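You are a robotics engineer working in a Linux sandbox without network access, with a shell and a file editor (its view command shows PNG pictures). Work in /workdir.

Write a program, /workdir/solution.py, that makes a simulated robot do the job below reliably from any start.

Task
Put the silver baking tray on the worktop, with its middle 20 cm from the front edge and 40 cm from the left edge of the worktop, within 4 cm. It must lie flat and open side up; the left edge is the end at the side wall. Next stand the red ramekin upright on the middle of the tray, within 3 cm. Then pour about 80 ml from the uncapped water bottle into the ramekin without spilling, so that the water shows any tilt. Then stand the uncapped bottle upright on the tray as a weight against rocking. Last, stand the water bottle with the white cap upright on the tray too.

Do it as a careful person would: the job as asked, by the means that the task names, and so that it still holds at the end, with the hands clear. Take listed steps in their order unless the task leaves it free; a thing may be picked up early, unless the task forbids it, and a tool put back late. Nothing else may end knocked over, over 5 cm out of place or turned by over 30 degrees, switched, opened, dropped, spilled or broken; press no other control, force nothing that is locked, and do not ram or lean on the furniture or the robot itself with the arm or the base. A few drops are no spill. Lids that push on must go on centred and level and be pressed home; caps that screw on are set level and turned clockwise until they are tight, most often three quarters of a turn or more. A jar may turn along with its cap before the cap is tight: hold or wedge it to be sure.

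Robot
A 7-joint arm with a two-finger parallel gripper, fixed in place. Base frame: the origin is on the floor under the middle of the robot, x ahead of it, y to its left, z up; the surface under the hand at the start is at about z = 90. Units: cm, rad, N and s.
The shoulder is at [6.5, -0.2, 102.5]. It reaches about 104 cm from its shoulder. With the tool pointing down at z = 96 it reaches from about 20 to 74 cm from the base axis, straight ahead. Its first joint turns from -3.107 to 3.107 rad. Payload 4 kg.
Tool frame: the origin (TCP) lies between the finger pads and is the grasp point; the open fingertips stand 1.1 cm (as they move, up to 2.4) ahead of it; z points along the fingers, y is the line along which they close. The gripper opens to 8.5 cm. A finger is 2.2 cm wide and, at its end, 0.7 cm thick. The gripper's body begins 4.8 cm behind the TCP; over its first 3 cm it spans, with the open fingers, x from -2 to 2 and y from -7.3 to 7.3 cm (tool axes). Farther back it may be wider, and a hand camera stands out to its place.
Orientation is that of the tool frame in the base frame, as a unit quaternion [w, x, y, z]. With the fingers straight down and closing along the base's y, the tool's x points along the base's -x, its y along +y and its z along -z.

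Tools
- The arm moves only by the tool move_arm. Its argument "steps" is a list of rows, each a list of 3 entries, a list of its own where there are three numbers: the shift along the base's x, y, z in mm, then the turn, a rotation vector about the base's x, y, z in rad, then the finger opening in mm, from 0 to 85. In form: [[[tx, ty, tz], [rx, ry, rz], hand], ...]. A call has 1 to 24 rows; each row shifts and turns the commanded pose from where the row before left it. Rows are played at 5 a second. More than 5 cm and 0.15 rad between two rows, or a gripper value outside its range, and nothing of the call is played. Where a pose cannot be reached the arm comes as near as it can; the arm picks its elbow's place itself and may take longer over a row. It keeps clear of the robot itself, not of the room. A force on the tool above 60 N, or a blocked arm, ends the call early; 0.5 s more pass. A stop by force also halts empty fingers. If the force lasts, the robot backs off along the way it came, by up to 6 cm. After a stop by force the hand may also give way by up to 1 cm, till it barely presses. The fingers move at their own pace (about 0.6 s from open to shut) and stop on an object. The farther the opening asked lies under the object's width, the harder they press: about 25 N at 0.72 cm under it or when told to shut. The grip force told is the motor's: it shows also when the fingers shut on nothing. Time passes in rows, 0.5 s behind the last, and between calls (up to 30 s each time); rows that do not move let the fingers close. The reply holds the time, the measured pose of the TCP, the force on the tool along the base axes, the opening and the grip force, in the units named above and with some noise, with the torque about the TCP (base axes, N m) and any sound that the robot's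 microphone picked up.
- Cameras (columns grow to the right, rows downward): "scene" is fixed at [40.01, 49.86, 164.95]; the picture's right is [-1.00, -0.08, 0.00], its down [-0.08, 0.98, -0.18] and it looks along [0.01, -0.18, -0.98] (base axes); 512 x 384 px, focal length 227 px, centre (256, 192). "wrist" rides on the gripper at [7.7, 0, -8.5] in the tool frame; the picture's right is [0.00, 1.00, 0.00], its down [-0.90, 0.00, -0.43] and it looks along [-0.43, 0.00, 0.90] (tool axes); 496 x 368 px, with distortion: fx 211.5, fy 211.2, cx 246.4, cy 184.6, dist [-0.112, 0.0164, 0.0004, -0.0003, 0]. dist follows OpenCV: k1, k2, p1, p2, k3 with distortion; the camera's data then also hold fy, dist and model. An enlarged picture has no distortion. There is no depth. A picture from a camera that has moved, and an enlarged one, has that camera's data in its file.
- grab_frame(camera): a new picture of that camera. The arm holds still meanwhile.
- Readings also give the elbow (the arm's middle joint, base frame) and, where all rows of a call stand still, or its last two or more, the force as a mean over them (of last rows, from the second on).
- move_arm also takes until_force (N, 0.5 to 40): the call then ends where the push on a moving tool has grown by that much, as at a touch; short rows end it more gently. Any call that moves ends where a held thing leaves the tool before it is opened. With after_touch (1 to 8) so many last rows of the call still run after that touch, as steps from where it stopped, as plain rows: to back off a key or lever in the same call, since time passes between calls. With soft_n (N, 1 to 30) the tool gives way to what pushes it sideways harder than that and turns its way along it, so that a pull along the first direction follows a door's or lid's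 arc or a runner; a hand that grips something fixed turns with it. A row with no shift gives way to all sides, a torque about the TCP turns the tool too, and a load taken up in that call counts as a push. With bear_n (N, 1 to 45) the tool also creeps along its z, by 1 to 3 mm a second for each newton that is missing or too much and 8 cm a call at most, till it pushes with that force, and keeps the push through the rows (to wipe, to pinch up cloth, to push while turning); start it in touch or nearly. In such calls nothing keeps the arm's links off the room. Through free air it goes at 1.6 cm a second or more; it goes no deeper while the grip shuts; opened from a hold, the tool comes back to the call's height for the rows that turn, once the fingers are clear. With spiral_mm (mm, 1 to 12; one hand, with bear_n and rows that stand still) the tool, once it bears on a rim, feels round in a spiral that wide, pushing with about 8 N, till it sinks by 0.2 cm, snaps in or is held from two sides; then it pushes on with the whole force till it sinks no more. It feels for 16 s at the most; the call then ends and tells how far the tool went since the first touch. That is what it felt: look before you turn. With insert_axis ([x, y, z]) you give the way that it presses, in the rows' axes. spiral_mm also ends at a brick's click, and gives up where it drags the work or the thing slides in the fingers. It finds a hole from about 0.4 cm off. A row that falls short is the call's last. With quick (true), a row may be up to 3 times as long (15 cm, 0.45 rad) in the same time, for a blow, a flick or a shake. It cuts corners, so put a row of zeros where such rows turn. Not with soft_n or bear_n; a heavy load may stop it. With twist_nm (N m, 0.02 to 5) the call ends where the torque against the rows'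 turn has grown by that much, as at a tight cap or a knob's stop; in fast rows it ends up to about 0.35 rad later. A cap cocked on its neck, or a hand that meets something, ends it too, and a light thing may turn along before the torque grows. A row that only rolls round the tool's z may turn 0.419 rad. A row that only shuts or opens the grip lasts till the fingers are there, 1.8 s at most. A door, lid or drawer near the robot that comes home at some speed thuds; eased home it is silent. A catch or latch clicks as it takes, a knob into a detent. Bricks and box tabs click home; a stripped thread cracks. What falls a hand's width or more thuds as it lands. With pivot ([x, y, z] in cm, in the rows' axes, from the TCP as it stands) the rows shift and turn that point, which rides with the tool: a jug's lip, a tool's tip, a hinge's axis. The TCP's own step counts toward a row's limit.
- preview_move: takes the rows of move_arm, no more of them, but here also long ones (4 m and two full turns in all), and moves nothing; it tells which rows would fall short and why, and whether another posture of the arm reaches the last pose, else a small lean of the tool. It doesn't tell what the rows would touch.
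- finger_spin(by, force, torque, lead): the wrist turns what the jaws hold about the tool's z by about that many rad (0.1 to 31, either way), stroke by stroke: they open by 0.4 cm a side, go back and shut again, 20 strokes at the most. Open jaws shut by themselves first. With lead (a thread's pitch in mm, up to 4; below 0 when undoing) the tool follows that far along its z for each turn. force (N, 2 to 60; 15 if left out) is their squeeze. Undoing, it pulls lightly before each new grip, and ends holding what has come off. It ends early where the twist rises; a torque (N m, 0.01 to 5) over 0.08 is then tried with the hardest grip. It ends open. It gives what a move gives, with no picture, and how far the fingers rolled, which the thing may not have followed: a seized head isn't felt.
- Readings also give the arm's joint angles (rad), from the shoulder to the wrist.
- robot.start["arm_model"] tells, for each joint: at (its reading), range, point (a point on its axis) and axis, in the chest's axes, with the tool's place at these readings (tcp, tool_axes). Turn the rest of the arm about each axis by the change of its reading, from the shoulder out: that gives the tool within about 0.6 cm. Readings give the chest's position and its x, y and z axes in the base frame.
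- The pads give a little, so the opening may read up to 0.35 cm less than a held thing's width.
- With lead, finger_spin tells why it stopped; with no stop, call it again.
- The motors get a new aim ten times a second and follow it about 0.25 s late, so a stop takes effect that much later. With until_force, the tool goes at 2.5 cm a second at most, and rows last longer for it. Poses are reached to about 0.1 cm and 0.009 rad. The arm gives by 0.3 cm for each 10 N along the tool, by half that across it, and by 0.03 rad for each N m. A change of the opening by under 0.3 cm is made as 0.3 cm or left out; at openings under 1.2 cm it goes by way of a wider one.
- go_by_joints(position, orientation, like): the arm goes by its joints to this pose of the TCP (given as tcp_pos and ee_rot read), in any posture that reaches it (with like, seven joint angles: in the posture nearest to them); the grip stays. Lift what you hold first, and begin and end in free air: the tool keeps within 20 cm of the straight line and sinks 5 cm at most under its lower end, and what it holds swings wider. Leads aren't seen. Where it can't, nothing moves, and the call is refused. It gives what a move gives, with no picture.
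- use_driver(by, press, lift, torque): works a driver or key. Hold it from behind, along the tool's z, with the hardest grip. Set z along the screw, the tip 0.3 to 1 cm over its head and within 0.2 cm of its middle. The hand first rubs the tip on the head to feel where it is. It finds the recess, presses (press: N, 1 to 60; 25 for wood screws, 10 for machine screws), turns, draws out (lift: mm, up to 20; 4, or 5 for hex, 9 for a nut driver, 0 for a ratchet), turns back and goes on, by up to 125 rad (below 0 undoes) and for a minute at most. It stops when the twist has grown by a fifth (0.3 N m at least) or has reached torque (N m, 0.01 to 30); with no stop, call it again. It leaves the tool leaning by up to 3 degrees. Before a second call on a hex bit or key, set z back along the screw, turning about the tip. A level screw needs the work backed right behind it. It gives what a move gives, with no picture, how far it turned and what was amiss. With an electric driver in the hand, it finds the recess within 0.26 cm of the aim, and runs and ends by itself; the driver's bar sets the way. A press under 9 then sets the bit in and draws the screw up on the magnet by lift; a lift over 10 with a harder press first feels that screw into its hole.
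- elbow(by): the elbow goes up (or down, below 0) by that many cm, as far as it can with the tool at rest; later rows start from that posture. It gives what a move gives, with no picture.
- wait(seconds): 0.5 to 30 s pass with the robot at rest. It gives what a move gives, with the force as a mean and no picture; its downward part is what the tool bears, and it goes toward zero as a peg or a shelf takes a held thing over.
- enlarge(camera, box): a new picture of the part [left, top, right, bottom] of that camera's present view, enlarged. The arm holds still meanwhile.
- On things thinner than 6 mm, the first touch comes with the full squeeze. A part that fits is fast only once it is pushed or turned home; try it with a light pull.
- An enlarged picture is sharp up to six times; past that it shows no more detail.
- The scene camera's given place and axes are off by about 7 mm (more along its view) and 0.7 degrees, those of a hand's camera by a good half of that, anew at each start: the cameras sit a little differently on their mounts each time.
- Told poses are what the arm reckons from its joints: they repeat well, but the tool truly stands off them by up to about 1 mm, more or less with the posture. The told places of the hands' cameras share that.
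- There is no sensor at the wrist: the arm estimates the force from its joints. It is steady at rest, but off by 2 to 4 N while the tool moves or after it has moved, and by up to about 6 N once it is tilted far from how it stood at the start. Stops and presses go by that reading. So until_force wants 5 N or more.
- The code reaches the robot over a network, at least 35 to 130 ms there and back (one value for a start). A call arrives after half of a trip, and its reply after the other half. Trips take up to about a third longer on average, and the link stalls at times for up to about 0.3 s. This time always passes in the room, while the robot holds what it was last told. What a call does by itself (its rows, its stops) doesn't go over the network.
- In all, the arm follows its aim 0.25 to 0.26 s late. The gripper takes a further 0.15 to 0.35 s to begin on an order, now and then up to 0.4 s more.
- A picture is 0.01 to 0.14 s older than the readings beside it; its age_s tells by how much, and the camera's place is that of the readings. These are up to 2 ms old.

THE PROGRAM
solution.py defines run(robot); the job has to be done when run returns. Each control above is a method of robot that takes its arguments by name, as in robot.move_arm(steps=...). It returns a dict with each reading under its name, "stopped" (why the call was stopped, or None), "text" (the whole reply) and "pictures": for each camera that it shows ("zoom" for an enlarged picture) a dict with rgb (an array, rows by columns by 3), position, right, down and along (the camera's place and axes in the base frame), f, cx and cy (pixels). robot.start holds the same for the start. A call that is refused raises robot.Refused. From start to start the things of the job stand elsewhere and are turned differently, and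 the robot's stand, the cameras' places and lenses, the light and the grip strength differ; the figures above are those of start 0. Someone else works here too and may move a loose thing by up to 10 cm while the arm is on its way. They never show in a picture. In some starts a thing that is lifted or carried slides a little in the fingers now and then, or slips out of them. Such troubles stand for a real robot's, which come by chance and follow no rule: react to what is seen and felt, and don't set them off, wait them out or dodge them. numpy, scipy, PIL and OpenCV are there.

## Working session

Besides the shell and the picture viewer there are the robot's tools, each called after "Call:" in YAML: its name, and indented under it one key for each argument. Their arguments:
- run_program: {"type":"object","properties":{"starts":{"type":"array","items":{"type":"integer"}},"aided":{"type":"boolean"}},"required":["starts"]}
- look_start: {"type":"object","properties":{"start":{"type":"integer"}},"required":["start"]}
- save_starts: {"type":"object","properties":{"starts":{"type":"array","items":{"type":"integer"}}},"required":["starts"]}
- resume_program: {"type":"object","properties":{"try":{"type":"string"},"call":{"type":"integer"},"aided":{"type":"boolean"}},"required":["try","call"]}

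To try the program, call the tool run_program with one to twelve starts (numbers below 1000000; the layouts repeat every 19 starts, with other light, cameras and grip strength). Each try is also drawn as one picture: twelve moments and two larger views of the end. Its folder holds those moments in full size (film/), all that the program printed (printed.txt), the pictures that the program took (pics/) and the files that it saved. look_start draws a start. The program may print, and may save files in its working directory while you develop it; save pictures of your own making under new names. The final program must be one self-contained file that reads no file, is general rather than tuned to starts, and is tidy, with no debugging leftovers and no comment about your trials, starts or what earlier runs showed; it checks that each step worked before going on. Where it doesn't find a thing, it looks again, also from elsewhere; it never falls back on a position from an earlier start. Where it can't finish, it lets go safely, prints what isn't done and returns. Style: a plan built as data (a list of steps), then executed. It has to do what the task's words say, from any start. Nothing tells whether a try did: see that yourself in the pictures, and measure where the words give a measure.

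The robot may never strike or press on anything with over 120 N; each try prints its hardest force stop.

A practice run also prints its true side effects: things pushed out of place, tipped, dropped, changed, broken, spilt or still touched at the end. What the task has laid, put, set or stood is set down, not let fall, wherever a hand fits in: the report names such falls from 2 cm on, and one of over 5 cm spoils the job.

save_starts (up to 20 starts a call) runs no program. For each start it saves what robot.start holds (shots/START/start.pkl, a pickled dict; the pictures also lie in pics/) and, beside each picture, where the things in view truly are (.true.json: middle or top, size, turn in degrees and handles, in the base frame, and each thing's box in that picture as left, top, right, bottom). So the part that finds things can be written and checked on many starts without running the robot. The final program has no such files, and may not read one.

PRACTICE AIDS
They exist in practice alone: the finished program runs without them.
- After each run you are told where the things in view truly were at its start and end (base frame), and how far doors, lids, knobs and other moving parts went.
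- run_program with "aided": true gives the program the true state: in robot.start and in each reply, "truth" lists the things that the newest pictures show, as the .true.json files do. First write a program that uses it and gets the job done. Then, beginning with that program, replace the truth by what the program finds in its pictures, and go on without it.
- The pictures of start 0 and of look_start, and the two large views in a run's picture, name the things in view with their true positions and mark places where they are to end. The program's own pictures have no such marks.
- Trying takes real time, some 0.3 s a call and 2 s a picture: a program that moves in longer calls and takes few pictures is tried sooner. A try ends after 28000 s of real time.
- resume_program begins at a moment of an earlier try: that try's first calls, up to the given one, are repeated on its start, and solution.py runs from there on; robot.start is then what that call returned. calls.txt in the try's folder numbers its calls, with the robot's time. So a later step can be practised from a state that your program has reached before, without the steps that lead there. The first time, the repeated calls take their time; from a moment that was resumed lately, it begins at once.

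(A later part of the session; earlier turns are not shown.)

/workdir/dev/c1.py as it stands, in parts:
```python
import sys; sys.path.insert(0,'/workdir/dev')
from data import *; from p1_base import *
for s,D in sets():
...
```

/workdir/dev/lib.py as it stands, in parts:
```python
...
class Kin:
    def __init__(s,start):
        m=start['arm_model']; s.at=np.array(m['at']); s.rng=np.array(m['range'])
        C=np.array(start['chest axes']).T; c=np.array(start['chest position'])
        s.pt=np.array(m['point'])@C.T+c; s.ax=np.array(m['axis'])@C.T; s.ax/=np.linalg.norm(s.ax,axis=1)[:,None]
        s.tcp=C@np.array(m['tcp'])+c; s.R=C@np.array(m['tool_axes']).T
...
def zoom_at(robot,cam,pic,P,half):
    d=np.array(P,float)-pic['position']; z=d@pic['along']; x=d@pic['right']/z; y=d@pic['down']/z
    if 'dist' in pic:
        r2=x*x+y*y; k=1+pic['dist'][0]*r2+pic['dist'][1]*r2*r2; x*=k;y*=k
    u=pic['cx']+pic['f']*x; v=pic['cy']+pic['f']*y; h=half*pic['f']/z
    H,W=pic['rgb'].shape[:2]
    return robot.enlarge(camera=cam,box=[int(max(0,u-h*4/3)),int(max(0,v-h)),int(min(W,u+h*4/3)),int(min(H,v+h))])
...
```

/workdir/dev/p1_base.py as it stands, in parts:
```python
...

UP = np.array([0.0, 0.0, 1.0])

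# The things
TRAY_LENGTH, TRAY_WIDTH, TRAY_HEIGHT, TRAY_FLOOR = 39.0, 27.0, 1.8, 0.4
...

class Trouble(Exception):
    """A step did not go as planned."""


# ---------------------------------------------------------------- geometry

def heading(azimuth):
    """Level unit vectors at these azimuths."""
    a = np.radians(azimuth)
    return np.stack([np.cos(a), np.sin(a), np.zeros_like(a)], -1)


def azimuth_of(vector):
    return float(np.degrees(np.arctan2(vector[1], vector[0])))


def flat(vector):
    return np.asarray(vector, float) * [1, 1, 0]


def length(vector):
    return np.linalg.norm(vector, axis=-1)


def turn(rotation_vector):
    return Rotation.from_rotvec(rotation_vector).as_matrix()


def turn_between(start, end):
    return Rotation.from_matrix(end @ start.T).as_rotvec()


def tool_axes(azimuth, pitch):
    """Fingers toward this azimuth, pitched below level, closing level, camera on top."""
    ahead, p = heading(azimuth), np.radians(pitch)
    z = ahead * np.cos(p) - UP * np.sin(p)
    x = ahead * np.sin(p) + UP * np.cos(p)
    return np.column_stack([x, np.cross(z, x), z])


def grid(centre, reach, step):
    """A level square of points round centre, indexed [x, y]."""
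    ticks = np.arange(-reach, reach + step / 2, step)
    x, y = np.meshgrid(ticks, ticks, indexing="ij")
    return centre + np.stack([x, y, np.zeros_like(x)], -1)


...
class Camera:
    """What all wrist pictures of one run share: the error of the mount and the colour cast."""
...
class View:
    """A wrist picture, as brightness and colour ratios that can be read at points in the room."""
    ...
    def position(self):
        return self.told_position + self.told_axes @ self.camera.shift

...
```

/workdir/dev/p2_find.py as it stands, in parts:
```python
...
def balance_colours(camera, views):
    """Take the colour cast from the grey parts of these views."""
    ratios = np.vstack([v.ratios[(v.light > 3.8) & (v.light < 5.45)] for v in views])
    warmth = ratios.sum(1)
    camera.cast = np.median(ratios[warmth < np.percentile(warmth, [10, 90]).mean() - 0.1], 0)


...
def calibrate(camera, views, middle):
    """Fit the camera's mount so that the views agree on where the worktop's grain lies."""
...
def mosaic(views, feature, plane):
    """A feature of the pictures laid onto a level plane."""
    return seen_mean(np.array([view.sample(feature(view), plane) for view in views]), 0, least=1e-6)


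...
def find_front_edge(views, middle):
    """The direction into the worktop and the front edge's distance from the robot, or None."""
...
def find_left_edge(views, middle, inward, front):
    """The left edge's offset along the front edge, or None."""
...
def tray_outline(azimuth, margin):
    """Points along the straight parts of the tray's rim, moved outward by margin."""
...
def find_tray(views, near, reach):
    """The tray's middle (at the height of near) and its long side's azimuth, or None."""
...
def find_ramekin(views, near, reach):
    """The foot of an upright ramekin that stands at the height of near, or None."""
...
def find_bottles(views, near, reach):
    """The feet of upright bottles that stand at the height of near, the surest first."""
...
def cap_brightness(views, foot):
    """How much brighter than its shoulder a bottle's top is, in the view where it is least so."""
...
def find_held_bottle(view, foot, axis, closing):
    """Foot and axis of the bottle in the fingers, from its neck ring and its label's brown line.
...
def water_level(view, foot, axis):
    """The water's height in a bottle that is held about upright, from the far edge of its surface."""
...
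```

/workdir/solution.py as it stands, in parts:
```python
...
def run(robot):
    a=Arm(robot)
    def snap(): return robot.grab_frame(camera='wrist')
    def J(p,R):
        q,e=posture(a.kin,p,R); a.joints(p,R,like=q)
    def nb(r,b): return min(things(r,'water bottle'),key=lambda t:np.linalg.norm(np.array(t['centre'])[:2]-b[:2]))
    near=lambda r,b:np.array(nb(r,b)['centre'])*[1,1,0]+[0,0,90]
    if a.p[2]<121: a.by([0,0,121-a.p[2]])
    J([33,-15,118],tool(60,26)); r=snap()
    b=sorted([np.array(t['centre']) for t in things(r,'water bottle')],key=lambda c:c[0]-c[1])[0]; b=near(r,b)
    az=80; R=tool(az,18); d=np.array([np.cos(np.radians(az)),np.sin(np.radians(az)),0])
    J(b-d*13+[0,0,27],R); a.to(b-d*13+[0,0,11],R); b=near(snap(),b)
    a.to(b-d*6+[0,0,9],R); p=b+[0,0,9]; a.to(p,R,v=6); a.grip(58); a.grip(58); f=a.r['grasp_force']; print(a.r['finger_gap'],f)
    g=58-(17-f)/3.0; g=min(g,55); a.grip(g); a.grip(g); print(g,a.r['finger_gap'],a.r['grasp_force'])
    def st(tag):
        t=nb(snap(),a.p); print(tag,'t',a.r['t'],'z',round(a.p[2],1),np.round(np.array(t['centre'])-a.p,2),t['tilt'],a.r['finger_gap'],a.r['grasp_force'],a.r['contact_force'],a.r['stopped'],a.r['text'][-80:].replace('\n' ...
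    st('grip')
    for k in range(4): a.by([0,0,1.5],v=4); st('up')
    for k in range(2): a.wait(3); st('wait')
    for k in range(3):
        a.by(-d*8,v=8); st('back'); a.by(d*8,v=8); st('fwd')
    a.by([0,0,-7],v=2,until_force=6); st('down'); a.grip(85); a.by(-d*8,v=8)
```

```bash
cd /workdir/dev; cat > p3_arm.py <<'E'
from p2_find import *  #DEV


# ---------------------------------------------------------------- the arm

@dataclass
class Pose:
    position: np.ndarray
    axes: np.ndarray

    def moved(self, shift):
        return Pose(self.position + shift, self.axes)

    def to_room(self, points):
        return self.position + points @ self.axes.T

    def to_tool(self, points):
        return (points - self.position) @ self.axes


def subdivide(poses, step, step_rad):
    """The straight way through these poses in small steps, without the first pose."""
    way = []
    for start, end in zip(poses, poses[1:]):
        shift, twist = end.position - start.position, turn_between(start.axes, end.axes)
        count = int(np.ceil(max(length(shift) / step, length(twist) / step_rad, 1e-6)))
        way += [Pose(start.position + shift * part, turn(twist * part) @ start.axes)
                for part in np.arange(1, count + 1) / count]
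    return way


def hand_spheres(opening):
    """Spheres (x, y, z, radius in the tool frame) round fingers, camera and wrist."""
    half = opening / 20
    pairs = [(0, half + 0.4, 0.3, 1.2), (0, half + 0.8, -2.0, 1.4), (0, half / 2 + 3.3, -5.5, 2.0), (8, 2.5, -9.5, 2.8)]
    middle = [(0, 0, -9, 4.3), (0, 0, -14, 4.6), (0, 0, -19, 4.8), (0, 0, -25, 5.0), (0, 0, -31, 6.5)]
    return np.vstack([pairs, np.multiply(pairs, [1, -1, 1, 1]), middle])


def clearance(poses, spheres, obstacles):
    """The least gap between spheres that ride with the tool and upright cylinders (foot, radius, height)."""
    centres = np.array([pose.to_room(spheres[:, :3]) for pose in poses[:1] + subdivide(poses, 1.5, 0.05)])
    gaps = [np.hypot(np.maximum(length(flat(centres - foot)) - radius, 0),
                     np.maximum(centres[..., 2] - foot[2] - height, 0)) - spheres[:, 3]
            for foot, radius, height in obstacles]
    return min((gap.min() for gap in gaps), default=np.inf)


class Arm:
    """Moves the tool through poses, and raises Trouble where it does not get there."""

    def __init__(self, robot):
        self.robot = robot
        model, chest = robot.start["arm_model"], np.array(robot.start["chest axes"])
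        origin = np.array(robot.start["chest position"])
        self.joint_zero, self.limits = np.array(model["at"]), np.array(model["range"]).T
        self.joint_points = origin + np.array(model["point"]) @ chest
        self.joint_axes = np.array(model["axis"]) @ chest
        self.joint_axes /= length(self.joint_axes)[:, None]
        self.tool_zero = Pose(origin + np.array(model["tcp"]) @ chest, (np.array(model["tool_axes"]) @ chest).T)
        self.opening = OPEN
        self.note(robot.start)

    def note(self, reply):
        self.reading = reply
        w, x, y, z = reply["ee_rot"]
        self.pose = Pose(np.array(reply["tcp_pos"], float), Rotation.from_quat([x, y, z, w]).as_matrix())

    def forward(self, joints):
        """The tool's pose at these joint angles, and the joints' points and axes."""
        rotation, shift, points, axes = np.eye(3), np.zeros(3), [], []
        turns = turn(self.joint_axes * (joints - self.joint_zero)[:, None])
        for point, axis, turned in zip(self.joint_points, self.joint_axes, turns):
            points.append(rotation @ point + shift)
            axes.append(rotation @ axis)
            shift, rotation = shift + rotation @ (point - turned @ point), rotation @ turned
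        tool = Pose(rotation @ self.tool_zero.position + shift, rotation @ self.tool_zero.axes)
        return tool, np.array(points), np.array(axes)

    def posture(self, pose):
        """Joint angles with the elbow up for this pose, and their least distance from a limit (rad)."""
        wrist = pose.to_room(np.array([0, 0, -WRIST_TO_TOOL])) - self.joint_points[1]
        cosine = (wrist @ wrist - UPPER_ARM ** 2 - FOREARM ** 2) / (2 * UPPER_ARM * FOREARM)
        elbow = np.arccos(np.clip(cosine, -1, 0.92))
        shoulder = (np.arctan2(length(wrist[:2]), wrist[2])
                    - np.arctan2(FOREARM * np.sin(elbow), UPPER_ARM + FOREARM * np.cos(elbow)))
        seeds = [np.array([np.radians(azimuth_of(wrist)), shoulder, 0, elbow, roll, 1.3, spin])
                 for roll in (-1.6, -0.8, 0, 0.8, 1.6) for spin in np.arange(-2.5, 2.6, 1)]
        joints = max(seeds, key=lambda seed: np.trace(self.forward(seed)[0].axes.T @ pose.axes))
        freedom = np.diag([1, 1, 0.02, 1, 1, 1, 1])
        for _ in range(40):
            tool, points, axes = self.forward(joints)
            error = np.r_[pose.position - tool.position, 20 * turn_between(tool.axes, pose.axes)]
            if length(error) < 0.05:
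                return joints, min((joints - self.limits[0]).min(), (self.limits[1] - joints).min())
            jacobian = np.vstack([np.cross(axes, tool.position - points).T, 20 * axes.T])
            step = freedom @ jacobian.T @ np.linalg.solve(jacobian @ freedom @ jacobian.T + 0.5 * np.eye(6), error)
            joints = np.clip(joints + step * min(1, 0.3 / np.abs(step).max()), *self.limits)
        return joints, -1.0

    def expect(self, pose):
        if length(pose.position - self.pose.position) > 0.8 or length(turn_between(self.pose.axes, pose.axes)) > 0.05:
            raise Trouble("the arm fell short of its aim")

    def travel(self, pose):
        """Cross free air by the joints."""
        x, y, z, w = Rotation.from_matrix(pose.axes).as_quat().tolist()
        try:
            self.note(self.robot.go_by_joints(position=pose.position.tolist(), orientation=[w, x, y, z],
                                              like=self.posture(pose)[0].tolist()))
        except self.robot.Refused as refusal:
            raise Trouble(f"the arm found no way there ({refusal})") from refusal
        self.expect(pose)

    def play(self, poses, speed, spin, **stops):
        """Go through the poses at speed (cm/s) and spin (degrees/s); returns why it stopped, if it did."""
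        way = [self.pose] + subdivide([self.pose, *poses], speed / ROWS_A_SECOND, np.radians(spin) / ROWS_A_SECOND)
        rows = [[(10 * (b.position - a.position)).tolist(), turn_between(a.axes, b.axes).tolist(), self.opening]
                for a, b in zip(way, way[1:])]
        for first in range(0, len(rows), ROWS_A_CALL):
            self.note(self.robot.move_arm(steps=rows[first:first + ROWS_A_CALL], **stops))
            if self.reading["stopped"]:
                return self.reading["stopped"]
        return None

    def follow(self, *poses, speed=15.0, spin=30.0):
        stopped = self.play(poses, speed, spin)
        if stopped:
            raise Trouble(stopped)
        self.expect(poses[-1])

    def feel(self, pose, force):
        """Go slowly toward the pose; tells whether the tool met something on the way."""
        return self.play([pose], 1.2, 10.0, until_force=force) is not None

    def grip(self, opening):
        """Ask for this opening (mm); returns the fingers' gap (cm) and force (N)."""
        self.opening = float(opening)
        self.note(self.robot.move_arm(steps=[[[0, 0, 0], [0, 0, 0], self.opening]] * 5))
        return self.reading["finger_gap"], self.reading["grasp_force"]

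    def wait(self, seconds):
        self.note(self.robot.wait(seconds=seconds))
E
python3 - <<'E'
s=open('p1_base.py').read()
a=s.index('# The things'); b=s.index('class Trouble')
s=s[:a]+'''# The job
TRAY_FROM_LEFT, TRAY_FROM_FRONT = 40.0, 20.0
WATER_ML = 80.0

# The things
WORKTOP = 90.0
TRAY_LENGTH, TRAY_WIDTH, TRAY_HEIGHT, TRAY_FLOOR = 39.0, 27.0, 1.8, 0.4
RAMEKIN_RADIUS, RAMEKIN_HEIGHT = 4.5, 4.6
BOTTLE_RADIUS, BOTTLE_HEIGHT, BOTTLE_WALL = 3.15, 19.3, 0.06
BOTTLE_PROFILE = np.array([(0.0, 2.6), (0.8, 3.0), (14.0, 3.0), (15.0, 2.85), (16.0, 2.5), (17.0, 1.95),
                           (17.7, 1.4), (18.1, 1.25), (19.3, 1.25)])     # (height, radius)
NECK_RING, LABEL_LINE = (17.92, 1.37), (12.6, 2.98)                      # (height, radius)

# The robot
UPPER_ARM, FOREARM, WRIST_TO_TOOL = 42.0, 31.4, 31.0
ROWS_A_SECOND, ROWS_A_CALL = 5, 24
OPEN, HALF_OPEN = 85.0, 40.0        # mm

# How things are handled
SAFE_HEIGHT = WORKTOP + 27.0        # the empty hand crosses above the bottles
LIFT = 4.0                          # enough to clear the tray's rim
BOTTLE_GRIP_HEIGHT, BOTTLE_GRIP_PITCH = 9.0, 18.0
BOTTLE_GRIP_FORCE = 18.0            # N; a full squeeze would crush the thin plastic
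TRIES = 5


'''+s[b:]
open('p1_base.py','w').write(s)
E
cat > p4_job.py <<'E'
from p3_arm import *  #DEV


# ---------------------------------------------------------------- water

SLICE = 0.02
SLICE_HEIGHTS = np.arange(0.15, BOTTLE_HEIGHT, SLICE)
SLICE_RADII = np.interp(SLICE_HEIGHTS, *BOTTLE_PROFILE.T) - BOTTLE_WALL
HEAD = 0.3      # the water stands about this high over the lip when the stream dies down


def volume_at(level):
    """The ml in an upright bottle that is filled to this height."""
    return float(np.interp(level, SLICE_HEIGHTS, np.cumsum(np.pi * SLICE_RADII ** 2) * SLICE))


def tilt_that_keeps(volume):
    """The tilt at which the bottle runs down to this many ml."""
    tilts = np.radians(np.arange(95.0, 20.0, -0.25))[:, None]
    surface = ((BOTTLE_HEIGHT - SLICE_HEIGHTS) * np.cos(tilts) + HEAD) / np.sin(tilts) - SLICE_RADII[-1]
    fill = np.clip(surface / SLICE_RADII, -1, 1)
    kept = (SLICE_RADII ** 2 * (np.arccos(-fill) + fill * np.sqrt(1 - fill ** 2))).sum(1) * SLICE
    return float(np.degrees(np.interp(volume, kept, tilts[:, 0])))


# ---------------------------------------------------------------- the workplace

class Scene:
    """Where the worktop and the things on it were last seen."""

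    def __init__(self):
        self.inward = self.along = self.front = self.left = None
        self.tray = self.tray_azimuth = None
        self.feet = {}          # "ramekin", "uncapped", "capped"
        self.views = []

    def set_front_edge(self, inward, front):
        self.inward, self.along, self.front = inward, np.cross(inward, UP), front

    def point(self, along, inward, height=0.0):
        """The point so far to the robot's right, behind the front edge and above the worktop."""
        return self.along * along + self.inward * (self.front + inward) + UP * (WORKTOP + height)

    @property
    def tray_goal(self):
        return self.point(self.left + TRAY_FROM_LEFT, TRAY_FROM_FRONT)

    def set_tray(self, middle, azimuth):
        """Keeps the long side's direction that points to the right."""
        self.tray = middle
        self.tray_azimuth = azimuth_of(heading(azimuth) * np.sign(heading(azimuth) @ self.along))

    def tray_point(self, along, across):
        """A point of the tray's floor."""
        return self.tray + along * heading(self.tray_azimuth) + across * heading(self.tray_azimuth + 90) + UP * TRAY_FLOOR

    def on_tray(self, point, margin):
        along, across = ((point - self.tray) @ heading(self.tray_azimuth + a) for a in (0, 90))
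        return abs(along) < TRAY_LENGTH / 2 - margin and abs(across) < TRAY_WIDTH / 2 - margin

    def grounded(self, point):
        return flat(point) + UP * (WORKTOP + TRAY_FLOOR * self.on_tray(point, 2.0))

    def obstacles(self, *but):
        return [(foot, *((RAMEKIN_RADIUS, RAMEKIN_HEIGHT) if name == "ramekin" else (BOTTLE_RADIUS, BOTTLE_HEIGHT + 0.4)))
                for name, foot in self.feet.items() if name not in but]

    def locate(self, views):
        """Find all the things in these views; returns what is missing, or None."""
        middle = self.point(10, 15)
        tray = find_tray(views, middle, 50)
        if tray is None:
            return "the tray"
        self.set_tray(*tray)
        ramekin = find_ramekin(views, middle, 55)
        if ramekin is None:
            return "the ramekin"
        bottles = [self.grounded(foot) for foot in find_bottles(views, middle, 55)]
        caps = np.array([cap_brightness(views, foot) for foot in bottles])
        if len(bottles) != 2 or not (caps.max() > 0.2 and caps.max() - caps.min() > 0.15):
            return "the two bottles"
        self.feet = {"ramekin": self.grounded(ramekin),
                     "uncapped": bottles[caps.argmin()], "capped": bottles[caps.argmax()]}
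        self.views = views
        return None

    def confirm(self, name, view):
        """Look closely at a thing; it must stand about where it was seen before."""
        foot = self.feet[name]
        found = [find_ramekin([view], foot, 4)] if name == "ramekin" else find_bottles([view], foot, 4)
        found = [place for place in found if place is not None and length(place - foot) < 2.0]
        if not found:
            raise Trouble(f"the {name} one is no longer where it was")
        LOG('  confirm', name, found[0] - foot, find_ramekin.dbg if name == 'ramekin' else find_bottles.dbg[0])  #DEV
        self.feet[name] = found[0]

    def free_spots(self, name):
        """Places of bare worktop near a thing, out of the tray's way and apart from the others."""
        plane = grid(self.grounded(self.feet[name]) * [1, 1, 0] + UP * WORKTOP, 36, 1.0)
        bare = ndimage.minimum_filter(np.nan_to_num(mosaic(self.views, woodness, plane)), 11) > 0.6
        bare &= (plane - self.tray_goal) @ self.along > TRAY_LENGTH / 2 + 7
        for foot, _, _ in self.obstacles(name):
            bare &= length(flat(plane - foot)) > 13
        spots = plane[::3, ::3][bare[::3, ::3]]
        return list(spots[np.argsort(length(spots - self.feet[name]))][:8])


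@dataclass
class Load:
    """A thing in the fingers."""
    name: str
    foot: np.ndarray        # in the tool frame
    pitch: float            # the tool's pitch at which the thing is upright
    way: list               # (foot, azimuth) of the places it was carried through
    first_seen: tuple = None

    def pose(self, foot, azimuth, tilt=0.0):
        """The tool's pose that puts the thing's foot here."""
        axes = tool_axes(azimuth, self.pitch + tilt)
        return Pose(foot - axes @ self.foot, axes)

    @property
    def axis(self):
        return tool_axes(0.0, self.pitch)[2]

    @property
    def spheres(self):
        if self.name == "ramekin":
            return np.array([[*(self.foot + 2 * self.axis), RAMEKIN_RADIUS]])
        return np.array([[*(self.foot + height * self.axis), BOTTLE_RADIUS] for height in range(2, 19, 4)])


class Job:
    """The robot at the worktop: what it knows, what it holds and what it can do."""

    def __init__(self, robot):
        self.robot, self.arm, self.camera, self.scene = robot, Arm(robot), Camera(), Scene()
        self.load = None
        self.way_out = []           # poses by which the empty hand backs away from a thing
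        self.full_ml = self.left_ml = None
        self.tilt_offset = None     # what the pours so far tell about the bottle's true tilt

    # ---- looking

    def look(self):
        picture = self.robot.grab_frame(camera="wrist")["pictures"]["wrist"]
        return View(picture, self.camera, mask_hand=self.load is None)

    def views_from(self, poses):
        for pose in poses:
            try:
                self.arm.travel(pose)
            except Trouble as trouble:
                print("Skipped a view:", trouble)
            else:
                yield self.look()

    def lookouts(self, *places):
        """Poses from (to the right, behind the edge, height, turned to the left, pitch)."""
        facing = azimuth_of(self.scene.inward)
        return [Pose(self.scene.point(*place[:3]), tool_axes(facing + place[3], place[4])) for place in places]

    def find_worktop(self):
        arm, scene = self.arm, self.scene
        middle = flat(arm.pose.position) + UP * WORKTOP
        views = [View(self.robot.start["pictures"]["wrist"], self.camera)]
        arm.follow(arm.pose.moved(UP * max(SAFE_HEIGHT + 4 - arm.pose.position[2], 0)))
        balance_colours(self.camera, views)
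        around = self.views_from(Pose(32 * heading(a) + UP * (WORKTOP + 36), tool_axes(a, 62))
                                 for a in azimuth_of(middle) + np.array([0, 35, -35, 70, -70]))
        while not (edge := find_front_edge(views, middle)):
            if (view := next(around, None)) is None:
                raise Trouble("the worktop's front edge is not in sight")
            views.append(view)
            balance_colours(self.camera, views)
        scene.set_front_edge(*edge)
        middle = scene.point(0, 15)
        views += self.views_from(self.lookouts(FROM_THE_RIGHT, FROM_ABOVE))
        for view in self.views_from(self.lookouts(*TO_THE_LEFT)):
            views.append(view)
            balance_colours(self.camera, views)
            calibrate(self.camera, views, middle)
            overhead = [v for v in views if (v.position - scene.point(0, 0)) @ scene.inward > 0]
            scene.set_front_edge(*(find_front_edge(overhead, middle) or edge))
            scene.left = find_left_edge(overhead, middle, scene.inward, scene.front)
            if scene.left is not None:
                LOG('worktop', scene.point(scene.left, 0), azimuth_of(scene.inward), self.camera.dbg)  #DEV
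                return
        raise Trouble("the worktop's left edge is not in sight")

    def survey(self):
        """Find the things afresh, from more places until all of them are seen."""
        views, missing = [], "anything"
        for view in self.views_from(self.lookouts(FROM_ABOVE, FROM_THE_RIGHT, *FROM_ELSEWHERE)):
            views = views[-2:] + [view]
            if len(views) > 1 and (missing := self.scene.locate(views)) is None:
                LOG('survey', len(views), 'tray', self.scene.tray[:2], round(self.scene.tray_azimuth, 1), *[f[:2] for f in self.scene.feet.values()], np.array(find_bottles.dbg))  #DEV
                return
            LOG('  survey misses', missing) if len(views) > 1 else 0  #DEV
        raise Trouble(f"could not find {missing}")

    # ---- choosing a way

    def easiest(self, options, what):
        """Of (choice, poses, spheres, obstacles), the first choice with the most room for hand and joints."""
        best, best_ease = None, 0
        for choice, poses, spheres, obstacles in options:
            room = min(clearance(poses, spheres, obstacles) / 3.0, 1)
            if room < 0.1 or room <= best_ease:
                continue
            margin = min(self.arm.posture(pose)[1] for pose in poses[::max(len(poses) // 3, 1)] + poses[-1:])
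            ease = room * np.clip(margin / 0.3, 0, 1)
            if ease > best_ease:
                best, best_ease = choice, ease
            if best_ease == 1:
                break
        if best is None:
            raise Blocked(f"there is no room to {what}")
        LOG('  chose', what, '%.2f' % best_ease)  #DEV
        return best

    def perch(self, pose):
        """A pose at safe height over this one, drawn toward the robot if it would be out of reach."""
        for pull in (0, 5, 10, 15):
            above = Pose(flat(pose.position) - pull * heading(azimuth_of(pose.position)) + UP * SAFE_HEIGHT, pose.axes)
            if self.arm.posture(above)[1] > 0.1:
                break
        return above

    def withdraw(self):
        """Open the fingers and take the hand away to a safe height."""
        if self.way_out:
            self.arm.grip(OPEN if self.arm.opening > HALF_OPEN else HALF_OPEN)
            self.load = None
            self.arm.follow(self.way_out[0], speed=7)
            self.arm.opening = OPEN
            self.arm.follow(*self.way_out[1:])
        self.way_out = []

    # ---- gripping by a wall from above: tray and ramekin

    def from_above(self, grip):
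        return [grip.moved(UP * 9), self.perch(grip)]

    def pinch(self, grip, thickness):
        """Come down astride a thin wall and shut the fingers on it."""
        self.way_out = self.from_above(grip)
        self.arm.opening = HALF_OPEN
        self.arm.follow(grip.moved(UP * 9), grip.moved(UP * 4.5), speed=12)
        if self.arm.play([grip], 2.5, 10.0, until_force=10):
            raise Trouble("the fingers met something on their way down")
        gap, _ = self.arm.grip(0)
        LOG('  pinch', gap)  #DEV
        if not thickness[0] < gap < thickness[1]:
            raise Trouble("the fingers did not shut on the wall")

    def slide_tray(self):
        """Pinch the front rim and slide the tray to its place: held there, it cannot be lifted flat."""
        scene, arm = self.scene, self.arm

        def rim_pose(middle, azimuth, offset):
            grip = middle + offset * heading(azimuth) - (TRAY_WIDTH / 2 - 0.5) * heading(azimuth + 90) + UP * 3.0
            return Pose(grip, tool_axes(azimuth + 180, 90))

        def options():
            square = azimuth_of(scene.along)
            shift = scene.tray_goal - scene.tray
            riding = [name for name, foot in scene.feet.items() if scene.on_tray(foot, 2.0)]
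            for offset in (0, -4, 4, -8):
                grip = rim_pose(scene.tray, scene.tray_azimuth, offset)
                if clearance([grip, *self.from_above(grip)], hand_spheres(HALF_OPEN), scene.obstacles()) < 0.5:
                    continue
                rim = grip.to_tool(scene.tray + UP + tray_outline(scene.tray_azimuth, -0.3))
                spheres = np.vstack([np.c_[rim, np.full(len(rim), 0.5)], hand_spheres(0)])
                for first in (scene.along * (shift @ scene.along), shift / 2, scene.inward * (shift @ scene.inward)):
                    way = [grip, rim_pose(scene.tray + first, square, offset), rim_pose(scene.tray_goal, square, offset)]
                    yield way, way, spheres, scene.obstacles(*riding)

        try:
            self.easiest(options(), "slide the tray")
        except Blocked:
            nearest = min(scene.feet, key=lambda name: length(scene.feet[name] - (scene.tray + scene.tray_goal) / 2))
            return self.set_aside(nearest)
        arm.travel(self.perch(rim_pose(scene.tray, scene.tray_azimuth, 0)))
        seen = find_tray([self.look()], scene.tray, 3)
        if seen is None or length(seen[0] - scene.tray) > 2.0:
            raise Trouble("the tray is no longer where it was")
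        LOG('  confirm tray', seen[0] - scene.tray, find_tray.dbg)  #DEV
        scene.set_tray(*seen)
        grip, *way = self.easiest(options(), "slide the tray")
        self.pinch(grip, (0.5, 1.8))
        try:
            arm.follow(*(pose.moved(UP * 0.3) for pose in (grip, *way)), way[-1], speed=7, spin=12)
        finally:
            self.way_out = self.from_above(arm.pose)
        self.withdraw()

    def take_ramekin(self):
        scene = self.scene

        def wall_pose(azimuth, side):
            axes = tool_axes(azimuth, 90)
            return Pose(scene.feet["ramekin"] + side * (RAMEKIN_RADIUS - 0.3) * axes[:, 1] + UP * 3.8, axes)

        def options():
            for swing in (90, 60, 120, 30, 0, -30, -60, -90):
                for side in (-1, 1):
                    choice = azimuth_of(scene.inward) + swing, side
                    grip = wall_pose(*choice)
                    yield choice, [grip, *self.from_above(grip)], hand_spheres(HALF_OPEN), scene.obstacles("ramekin")

        choice = self.easiest(options(), "grip the ramekin")
        self.arm.travel(self.perch(wall_pose(*choice)))
        scene.confirm("ramekin", self.look())
        self.way_out = self.from_above(wall_pose(*choice))
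        self.arm.follow(self.way_out[0])
        scene.confirm("ramekin", self.look())
        self.pinch(wall_pose(*choice), (0.4, 1.4))
        self.lift("ramekin", choice[0], 90.0)

    # ---- gripping from the side: bottles

    def from_the_side(self, grip):
        """The way out from a grip on a bottle: straight back, then up."""
        azimuth = azimuth_of(grip.axes[:, 2])
        back = grip.moved(-12 * heading(azimuth) + UP)
        return [grip.moved(-6 * heading(azimuth)), back,
                Pose(flat(back.position) + UP * SAFE_HEIGHT, tool_axes(azimuth, 32))]

    def take_bottle(self, name):
        scene, arm = self.scene, self.arm

        def side_way(azimuth):
            grip = Pose(scene.feet[name] + UP * BOTTLE_GRIP_HEIGHT, tool_axes(azimuth, BOTTLE_GRIP_PITCH))
            return [grip, *self.from_the_side(grip)]

        azimuths = side_azimuths(scene.feet[name])
        azimuth = self.easiest(((a, side_way(a), hand_spheres(OPEN), scene.obstacles(name)) for a in azimuths),
                               f"grip the {name} bottle")
        arm.travel(side_way(azimuth)[3])
        for stage in (2, 1, 0):
            scene.confirm(name, self.look())
            way = side_way(azimuth)
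            self.way_out = way[min(stage + 1, 2):]
            arm.follow(way[stage], speed=12 if stage == 2 else 6)
        gap, force = arm.grip(59)
        while gap > 5.5 and force < BOTTLE_GRIP_FORCE - 4 and arm.opening > 48:
            gap, force = arm.grip(arm.opening - max(3, (BOTTLE_GRIP_FORCE - force) / 2.8))
        LOG('  grip az %.0f' % azimuth, arm.opening, gap, force)  #DEV
        if not (5.5 < gap < 6.5 and force > 10):
            raise Trouble(f"the fingers did not shut on the {name} bottle")
        self.lift(name, azimuth, BOTTLE_GRIP_PITCH)

    def check_hold(self):
        """See whether the bottle has slid or turned in the fingers, and allow for it.

        Returns the view with the bottle's foot and axis as they show in it.
        """
        load, pose, view = self.load, self.arm.pose, self.look()
        seen = find_held_bottle(view, pose.to_room(load.foot), pose.axes @ load.axis, pose.axes[:, 1])
        if seen is None:
            raise Trouble("the bottle is not where it should be in the fingers")
        neck, axis = pose.to_tool(seen[0] + NECK_RING[0] * seen[1]), seen[1] @ pose.axes
        pitch = np.degrees(np.arctan2(-axis[2], axis[0]))
        if load.first_seen is None:
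            load.first_seen = neck - (load.foot + NECK_RING[0] * load.axis), pitch - load.pitch
        neck, pitch = neck - load.first_seen[0], pitch - load.first_seen[1]
        LOG('  hold', neck - load.foot - NECK_RING[0] * load.axis, '%.1f' % (pitch - load.pitch), np.array(find_held_bottle.dbg))  #DEV
        if abs(pitch - load.pitch) > 2.5:
            load.pitch, self.tilt_offset = pitch, None
        if length(neck - load.foot - NECK_RING[0] * load.axis) > 0.4:
            load.foot = neck - NECK_RING[0] * load.axis
        return view, *seen

    # ---- carrying

    def lift(self, name, azimuth, pitch):
        foot = self.scene.feet[name]
        self.load = Load(name, self.arm.pose.to_tool(foot), pitch, [(foot + UP * LIFT, azimuth)])
        if name != "ramekin":
            self.check_hold()
        self.arm.follow(self.load.pose(*self.load.way[0]), speed=5)
        if name != "ramekin":
            self.check_hold()

    def carry_options(self, foot, azimuth, afterwards=()):
        """Ways to bring the load's foot over this place: straight, or round by one side."""
        load, (start, start_azimuth) = self.load, self.load.way[-1]
        end = flat(foot) + UP * (WORKTOP + LIFT)
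        spheres = np.vstack([hand_spheres(self.arm.opening), load.spheres])
        sideways = heading(azimuth_of(end - start) + 90)
        for detour in (0, 5, -5, 10, -10, 15, -15):
            way = [((start + end) / 2 + detour * sideways, (start_azimuth + azimuth) / 2), (end, azimuth)]
            poses = [load.pose(*place) for place in load.way[-1:] + way]
            yield way, poses + list(afterwards), spheres, self.scene.obstacles(load.name)

    def carry(self, way):
        for place in way:
            self.arm.follow(self.load.pose(*place), speed=9, spin=20)
            self.load.way.append(place)
            if self.load.name != "ramekin":
                self.check_hold()

    def set_down(self):
        """Lower the load till it stands, and take the hand away."""
        load, arm = self.load, self.arm
        foot, azimuth = load.way[-1]
        foot = self.scene.grounded(foot)
        down = load.pose(foot, azimuth)
        arm.follow(down.moved(UP * 2.0), speed=5)
        for force in (6, 9):
            if not arm.feel(down.moved(-UP * 0.6), force) or arm.pose.position[2] < down.position[2] + 0.4:
                break
        LOG('  set down', arm.pose.position - down.position, arm.reading['contact_force'])  #DEV
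        self.scene.feet[load.name] = foot
        self.way_out = self.from_above(arm.pose) if load.name == "ramekin" else self.from_the_side(arm.pose)
        self.withdraw()

    def bring(self, name, spots):
        """Stand a thing on the first of these spots that can be reached with ease."""
        if self.load is None:
            self.take_ramekin() if name == "ramekin" else self.take_bottle(name)
        load, obstacles = self.load, self.scene.obstacles(name)

        def options():
            for spot in spots:
                for azimuth in [load.way[-1][1]] if name == "ramekin" else side_azimuths(spot):
                    down = load.pose(spot, azimuth)
                    way_out = self.from_above(down) if name == "ramekin" else self.from_the_side(down)
                    hand = hand_spheres(HALF_OPEN if name == "ramekin" else OPEN)
                    if clearance([down, *way_out], hand, obstacles) > 1.0 and self.arm.posture(way_out[-2])[1] > 0.1:
                        yield from self.carry_options(spot, azimuth, [down])

        self.carry(self.easiest(options(), f"set down the {name} one"))
        self.set_down()

    def set_aside(self, name):
        self.bring(name, self.scene.free_spots(name))

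    def let_go(self):
        """After trouble: put back what is held, the way it came, and take the hand away."""
        if self.load is not None and self.arm.reading["grasp_force"] > 3 and self.arm.reading["finger_gap"] > 0.3:
            self.arm.follow(*(self.load.pose(*place) for place in self.load.way[::-1]), speed=8, spin=20)
            del self.load.way[1:]
            self.set_down()
        elif self.load is not None:
            leave = self.from_above if self.load.name == "ramekin" else self.from_the_side
            self.way_out = leave(self.arm.pose)
        self.withdraw()

    # ---- pouring

    def pouring_pose(self, azimuth, tilt):
        """The lip comes over the ramekin as the bottle tilts, as low as the bottle's side allows."""
        ramekin, ahead, t = self.scene.feet["ramekin"], heading(azimuth), np.radians(tilt)
        axis, under = ahead * np.sin(t) + UP * np.cos(t), ahead * np.cos(t) - UP * np.sin(t)
        side = SLICE_HEIGHTS[:, None] * axis + (SLICE_RADII[:, None] + 0.2) * under
        foot = -(np.interp(tilt, [0, 55], [10.0, 0.7]) + side[-1] @ ahead)
        floor = np.interp(foot + side @ ahead, [-RAMEKIN_RADIUS - 2.5, -RAMEKIN_RADIUS - 0.7],
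                          [WORKTOP + np.interp(tilt, [0, 40], [LIFT, TRAY_HEIGHT + 0.6]), ramekin[2] + RAMEKIN_HEIGHT + 0.8])
        return self.load.pose(flat(ramekin) + foot * ahead + UP * (floor - side[:, 2]).max(), azimuth, tilt)

    def tilt(self, azimuth, start, end, rate):
        """Tilt the bottle from start to end at rate (degrees/s)."""
        count = int(np.ceil(abs(end - start) / rate * ROWS_A_SECOND))
        tilts = np.linspace(start, end, count + 1)[1:]
        self.arm.follow(*(self.pouring_pose(azimuth, tilt) for tilt in tilts), speed=20, spin=40)

    def gauge(self):
        """The ml in the bottle, which is held upright."""
        self.arm.wait(1.5)
        level = water_level(*self.check_hold())
        LOG('  level %.2f' % level, '%.0f ml' % volume_at(level), '%.0f/%.0f' % (1e4 * water_level.dbg[1].max(), 1e4 * water_level.dbg[1][abs(water_level.dbg[0] - level) > .4].max()))  #DEV
        return volume_at(level)

    @property
    def poured_ml(self):
        return 0.0 if self.full_ml is None else self.full_ml - self.left_ml

    def pour(self):
        """Pour short of the mark, gauge the bottle, and top up by what that tells."""
        scene, arm = self.scene, self.arm
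        if self.load is None:
            self.take_bottle("uncapped")
            self.tilt_offset = None
        if self.full_ml is None:
            self.full_ml = self.left_ml = self.gauge()

        def options():
            for azimuth in side_azimuths(scene.feet["ramekin"], 52):
                poses = [self.pouring_pose(azimuth, tilt) for tilt in range(0, 90, 12)]
                if clearance(poses, hand_spheres(arm.opening), scene.obstacles("uncapped")) > 1.0:
                    yield from self.carry_options(poses[0].to_room(self.load.foot), azimuth)

        way = self.easiest(options(), "pour")
        self.carry(way)
        azimuth = way[-1][1]
        while not enough_water(self):
            aim = self.full_ml - WATER_ML
            if self.tilt_offset is None:
                aim += min(25.0, (WATER_ML - self.poured_ml) / 2)
            final = tilt_that_keeps(aim) + (self.tilt_offset or 0.0)
            brink = tilt_that_keeps(self.left_ml) + (self.tilt_offset or 0.0) - 6
            LOG('  pour az %.0f aim %.0f brink %.1f final %.1f' % (azimuth, self.full_ml - aim, brink, final))  #DEV
            try:
                self.tilt(azimuth, 0, 50, 20)
                self.check_hold()
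                self.tilt(azimuth, 50, brink, 10)
                self.tilt(azimuth, brink, final, 2.5)
                WATCH(self)  #DEV
                arm.wait(5)
            finally:
                now = np.degrees(np.arctan2((arm.pose.axes @ self.load.axis) @ heading(azimuth), (arm.pose.axes @ self.load.axis)[2]))
                self.tilt(azimuth, now, min(now, 55) - 1, 15)
                arm.wait(1)
                self.tilt(azimuth, min(now, 55) - 1, 0, 20)
            self.left_ml = min(self.gauge(), self.left_ml)
            self.tilt_offset = final - tilt_that_keeps(self.left_ml)
            LOG('  poured %.1f offset %.1f' % (self.poured_ml, self.tilt_offset))  #DEV


def side_azimuths(point, off_radial=60):
    """Directions for a level hand at this point; the arm reaches best across its own radius."""
    return azimuth_of(point) + off_radial + np.array([0, -7, 7, -14, 14, -22, 22, -30, 30, -40])


# ---------------------------------------------------------------- the plan

# Lookouts: to the robot's right, behind the front edge, above the worktop, turned to the left, pitch
FROM_ABOVE = (2, 3, 37, 0, 64)
FROM_THE_RIGHT = (34, -17, 28, 15, 28)
FROM_ELSEWHERE = [(42, -3, 28, 43, 32), (20, 3, 36, -10, 58), (14, -8, 32, 20, 48), (-14, 6, 34, 0, 60)]
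TO_THE_LEFT = [(-13, 9, 32, 65, 58), (-25, 6, 34, 40, 60), (-32, 10, 30, 80, 55)]


def tray_in_place(job):
    return length(job.scene.tray - job.scene.tray_goal) < 2.5


def ramekin_in_place(job):
    return length(flat(job.scene.feet["ramekin"] - job.scene.tray)) < 2.0


def enough_water(job):
    return job.poured_ml > WATER_ML - 6


def stands_on_tray(name):
    return lambda job: job.load is None and job.scene.on_tray(job.scene.feet[name], 4.0)


def stand_ramekin(job):
    job.bring("ramekin", [job.scene.tray_point(0, 0)])


def stand_on_tray(name, *spots):
    return lambda job: job.bring(name, [job.scene.tray_point(*spot) for spot in spots])


@dataclass
class Step:
    words: str
    do: callable
    done: callable


PLAN = [
    Step("put the tray in its place", Job.slide_tray, tray_in_place),
    Step("stand the ramekin on the middle of the tray", stand_ramekin, ramekin_in_place),
    Step(f"pour {WATER_ML:.0f} ml into the ramekin", Job.pour, enough_water),
    Step("stand the uncapped bottle on the tray",
         stand_on_tray("uncapped", (11.5, 6), (-11.5, -5), (-11.5, 5), (11.5, -6)), stands_on_tray("uncapped")),
    Step("stand the capped bottle on the tray",
         stand_on_tray("capped", (12, -6), (-11.5, -5), (11.5, 6), (-11.5, 5)), stands_on_tray("capped")),
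]


def run(robot):
    """Do the first step that is not done, look again, and so on till all of them hold."""
    job, undone, tries = Job(robot), PLAN, {step.words: 0 for step in PLAN}
    try:
        job.find_worktop()
        while True:
            if job.load is None:
                job.survey()
            undone = [step for step in PLAN if not step.done(job)]
            if not undone or tries[undone[0].words] == TRIES:
                break
            tries[undone[0].words] += 1
            LOG(undone[0].words)  #DEV
            try:
                undone[0].do(job)
            except Trouble as trouble:
                print(f"Trying again to {undone[0].words}: {trouble}")
                job.let_go()
    except Trouble as trouble:
        print("Giving up:", trouble)
    FINAL(job)  #DEV
    for step in undone:
        print("Not done:", step.words)
E
python3 - <<'E'
s=open('p1_base.py').read()
s=s.replace('''    """A step did not go as planned."""
''','''    """A step did not go as planned."""


class Blocked(Trouble):
    """Another thing stands in the way."""
''')
s=s.replace('''UP = np.array([0.0, 0.0, 1.0])
''','''UP = np.array([0.0, 0.0, 1.0])
from devlog import LOG, WATCH, FINAL  #DEV
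''',1)
open('p1_base.py','w').write(s)
E
cat > devlog.py <<'E'
import numpy as np
np.set_printoptions(precision=2,suppress=True,linewidth=200)
def LOG(*a): print(*a)
def _zoom(job,cam,pic,P,half):
    import lib; return lib.zoom_at(job.robot,cam,pic,P,half)
def WATCH(job):
    _zoom(job,'scene',job.robot.start['pictures']['scene'],job.scene.feet['ramekin']+[0,0,4],10)
def FINAL(job):
    if 'ramekin' in job.scene.feet and job.load is None:
        from p3_arm import Pose,tool_axes,heading,UP
        r=job.scene.feet['ramekin']; job.arm.travel(Pose(r-12*heading(75.)+UP*28,tool_axes(75,42)))
        p=job.robot.grab_frame(camera='wrist')['pictures']['wrist']; _zoom(job,'wrist',p,r+[0,0,3],7)
E
cat > build.py <<'E'
import sys,re
dev=len(sys.argv)<2 or sys.argv[1]!='final'
out=''
for f in('p1_base','p2_find','p3_arm','p4_job'):
    t=open(f'/workdir/dev/{f}.py').read()
    t=re.sub(r'^from p\d_\w+ import \*  #DEV\n','',t)
    out+=t
if dev: out=out.replace('from devlog import',"import sys; sys.path.insert(0,'/workdir/dev')\nfrom devlog import")
else: out=''.join(l for l in out.splitlines(True) if not l.rstrip().endswith('#DEV'))
open('/workdir/solution.py','w').write(out); print(len(out.splitlines()),'lines')
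E
python3 build.py && python3 -c "
import sys; sys.path.insert(0,'/workdir'); import solution as s
print([round(s.tilt_that_keeps(v),1) for v in (388,333,308)])"
```

```text
1198 lines
[72.7, 78.7, 80.4]
```

Call:
run_program:
  starts: [57]

```text
start 57: the program ran to its end; ended at 314 s after 137 calls; force stops 0; side effects: none; picture: runs/018_start57/film.png
truly, at the start (base frame, cm): baking tray middle [46.6, 53.8, 90.9], turned -45.0 degrees; worktop end top [28.3, 60.8, 90.0], turned -45.0 degrees; ramekin middle [39.4, 33.2, 92.3], turned -135.0 degrees; baking sheet top [46.6, 53.8, 90.4], turned -45.0 degrees; water bottle middle [49.5, 9.5, 99.6], turned 172.0 degrees; water bottle middle [64.8, 12.0, 99.6], turned 117.0 degrees; bottle cap middle [64.8, 12.0, 108.9], turned 117.0 degrees; bottle cap middle [62.2, 1.4, 90.7], turned -45.0 degrees
truly, at the end (base frame, cm): baking tray middle [24.2, 55.9, 90.9], turned -45.0 degrees; worktop end top [28.3, 60.8, 90.0], turned -45.0 degrees; ramekin middle [24.1, 55.4, 92.7], turned -137.0 degrees; baking sheet top [24.2, 55.9, 90.4], turned -45.0 degrees; water bottle middle [34.7, 56.5, 100.0], turned -150.0 degrees; water bottle middle [28.4, 42.8, 100.0], turned 164.0 degrees; bottle cap middle [28.4, 42.8, 109.3], turned 164.0 degrees; dial middle [-4.3, 70.7, 94.8], turned to 0.0 degrees (shut 0.0, open 355.0)
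truly, parts that move: dial turns from 0 (shut) to 355 (open) degrees: 0 at the start, 0 to 0 on the way, 0 at the end; spray bottle trigger turns from 0 (shut) to 20 (open) degrees: -0 at the start, -0 to -0 on the way, -0 at the end; top tool unit drawer slides from 0 (shut) to 475 (open) mm: 0 at the start, 0 to 0 on the way, 0 at the end; microwave timer dial turns from 0 (shut) to 300 (open) degrees: 0 at the start, 0 to 0 on the way, 0 at the end; microwave power dial turns from 0 (shut) to 180 (open) degrees: 180 at the start, 180 to 180 on the way, 180 at the end
7353991
  chose slide the tray 0.48
  pinch 1.08
survey 2 tray [24.29 55.28] -45.8 [39.18 32.84] [49.29  9.34] [64.31 11.8 ] [0.62 0.66]
stand the ramekin on the middle of the tray
  chose grip the ramekin 1.00
  confirm ramekin [0.29 0.06 0.  ] 0.4609512380277693
  confirm ramekin [-0.06 -0.04  0.  ] 0.6383078652848381
  pinch 0.76
  chose set down the ramekin one 1.00
  set down [-0.04  0.07  0.07] [1.0, -0.2, 0.4]
survey 2 tray [24.41 55.11] -46.2 [24.11 55.22] [49.28  9.3 ] [64.22 11.85] [0.61 0.66]
pour 80 ml into the ramekin
  chose grip the uncapped bottle 1.00
  confirm uncapped [ 0.03 -0.06  0.  ] 0.6913159639892436
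  confirm uncapped [-0.24  0.04  0.  ] 0.7357279555915403
  confirm uncapped [0.03 0.1  0.  ] 0.712329722692602
  grip az 71 52.57142857142857 5.76 25.3
  hold [0. 0. 0.] 0.0 [1.29 0.66]
  hold [-0.01 -0.02  0.03] -0.2 [1.19 0.65]
  hold [-0.02  0.03 -0.11] 1.2 [1.19 0.56]
  level 14.54 389 ml 244/32
  chose pour 1.00
  hold [-0.1   0.1  -0.04] -0.3 [1.29 0.55]
  hold [0.03 0.04 0.13] -1.7 [0.87 0.58]
  pour az 118 aim 55 brink 66.6 final 78.7
  hold [-0.    0.07  0.35] -2.9 [0.8  0.42]
  hold [-0.07  0.   -0.22] 1.2 [0.79 0.57]
  level 13.56 363 ml 166/59
  poured 26.2 offset 2.5
  pour az 118 aim 80 brink 72.7 final 82.9
  hold [-0.09 -0.09  1.3 ] -14.3 [0.76 0.38]
  hold [ 0.35  0.21 -1.  ] 14.3 [0.54 0.57]
  level 13.62 364 ml 128/4
  poured 26.2 offset 6.7
  pour az 118 aim 80 brink 76.9 final 87.1
  hold [0.45 0.02 1.44] -11.2 [0.67 0.06]
  hold [-0.08 -0.36  0.36] -9.6 [0.59 0.55]
  level 10.72 286 ml 289/50
  poured 103.3 offset 5.3
stand the uncapped bottle on the tray
  chose set down the uncapped one 0.82
  hold [-0.21  0.15  0.42] -11.0 [0.55 0.39]
  hold [-2.45  0.42 -2.93] 11.5 [0.46 0.12]
  set down [ 0.03  0.01 -0.59] [-0.3, -1.1, -0.9]
survey 2 tray [24.42 55.2 ] -46.0 [24.15 55.23] [34.92 56.32] [64.29 11.84] [0.72 0.61]
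stand the capped bottle on the tray
  chose grip the capped bottle 1.00
  confirm capped [0.   0.17 0.  ] 0.5372949041021668
  confirm capped [ 0.16 -0.28  0.  ] 0.6576419499793612
  confirm capped [0.06 0.09 0.  ] 0.6440263703173197
  grip az 70 55.14285714285714 5.87 19.6
  hold [0. 0. 0.] 0.0 [0.89 0.66]
  hold [-0.03  0.    0.05] 0.0 [1.02 0.6 ]
  chose set down the capped one 1.00
  hold [-0.04  0.03  0.05] -0.2 [1.11 0.58]
  hold [0.02 0.03 0.07] -0.9 [0.83 0.6 ]
  set down [0.06 0.   0.05] [0.1, -2.0, -1.7]
survey 2 tray [24.34 55.33] -45.8 [24.22 55.17] [34.88 56.26] [28.3  42.54] [0.7  0.67]
```

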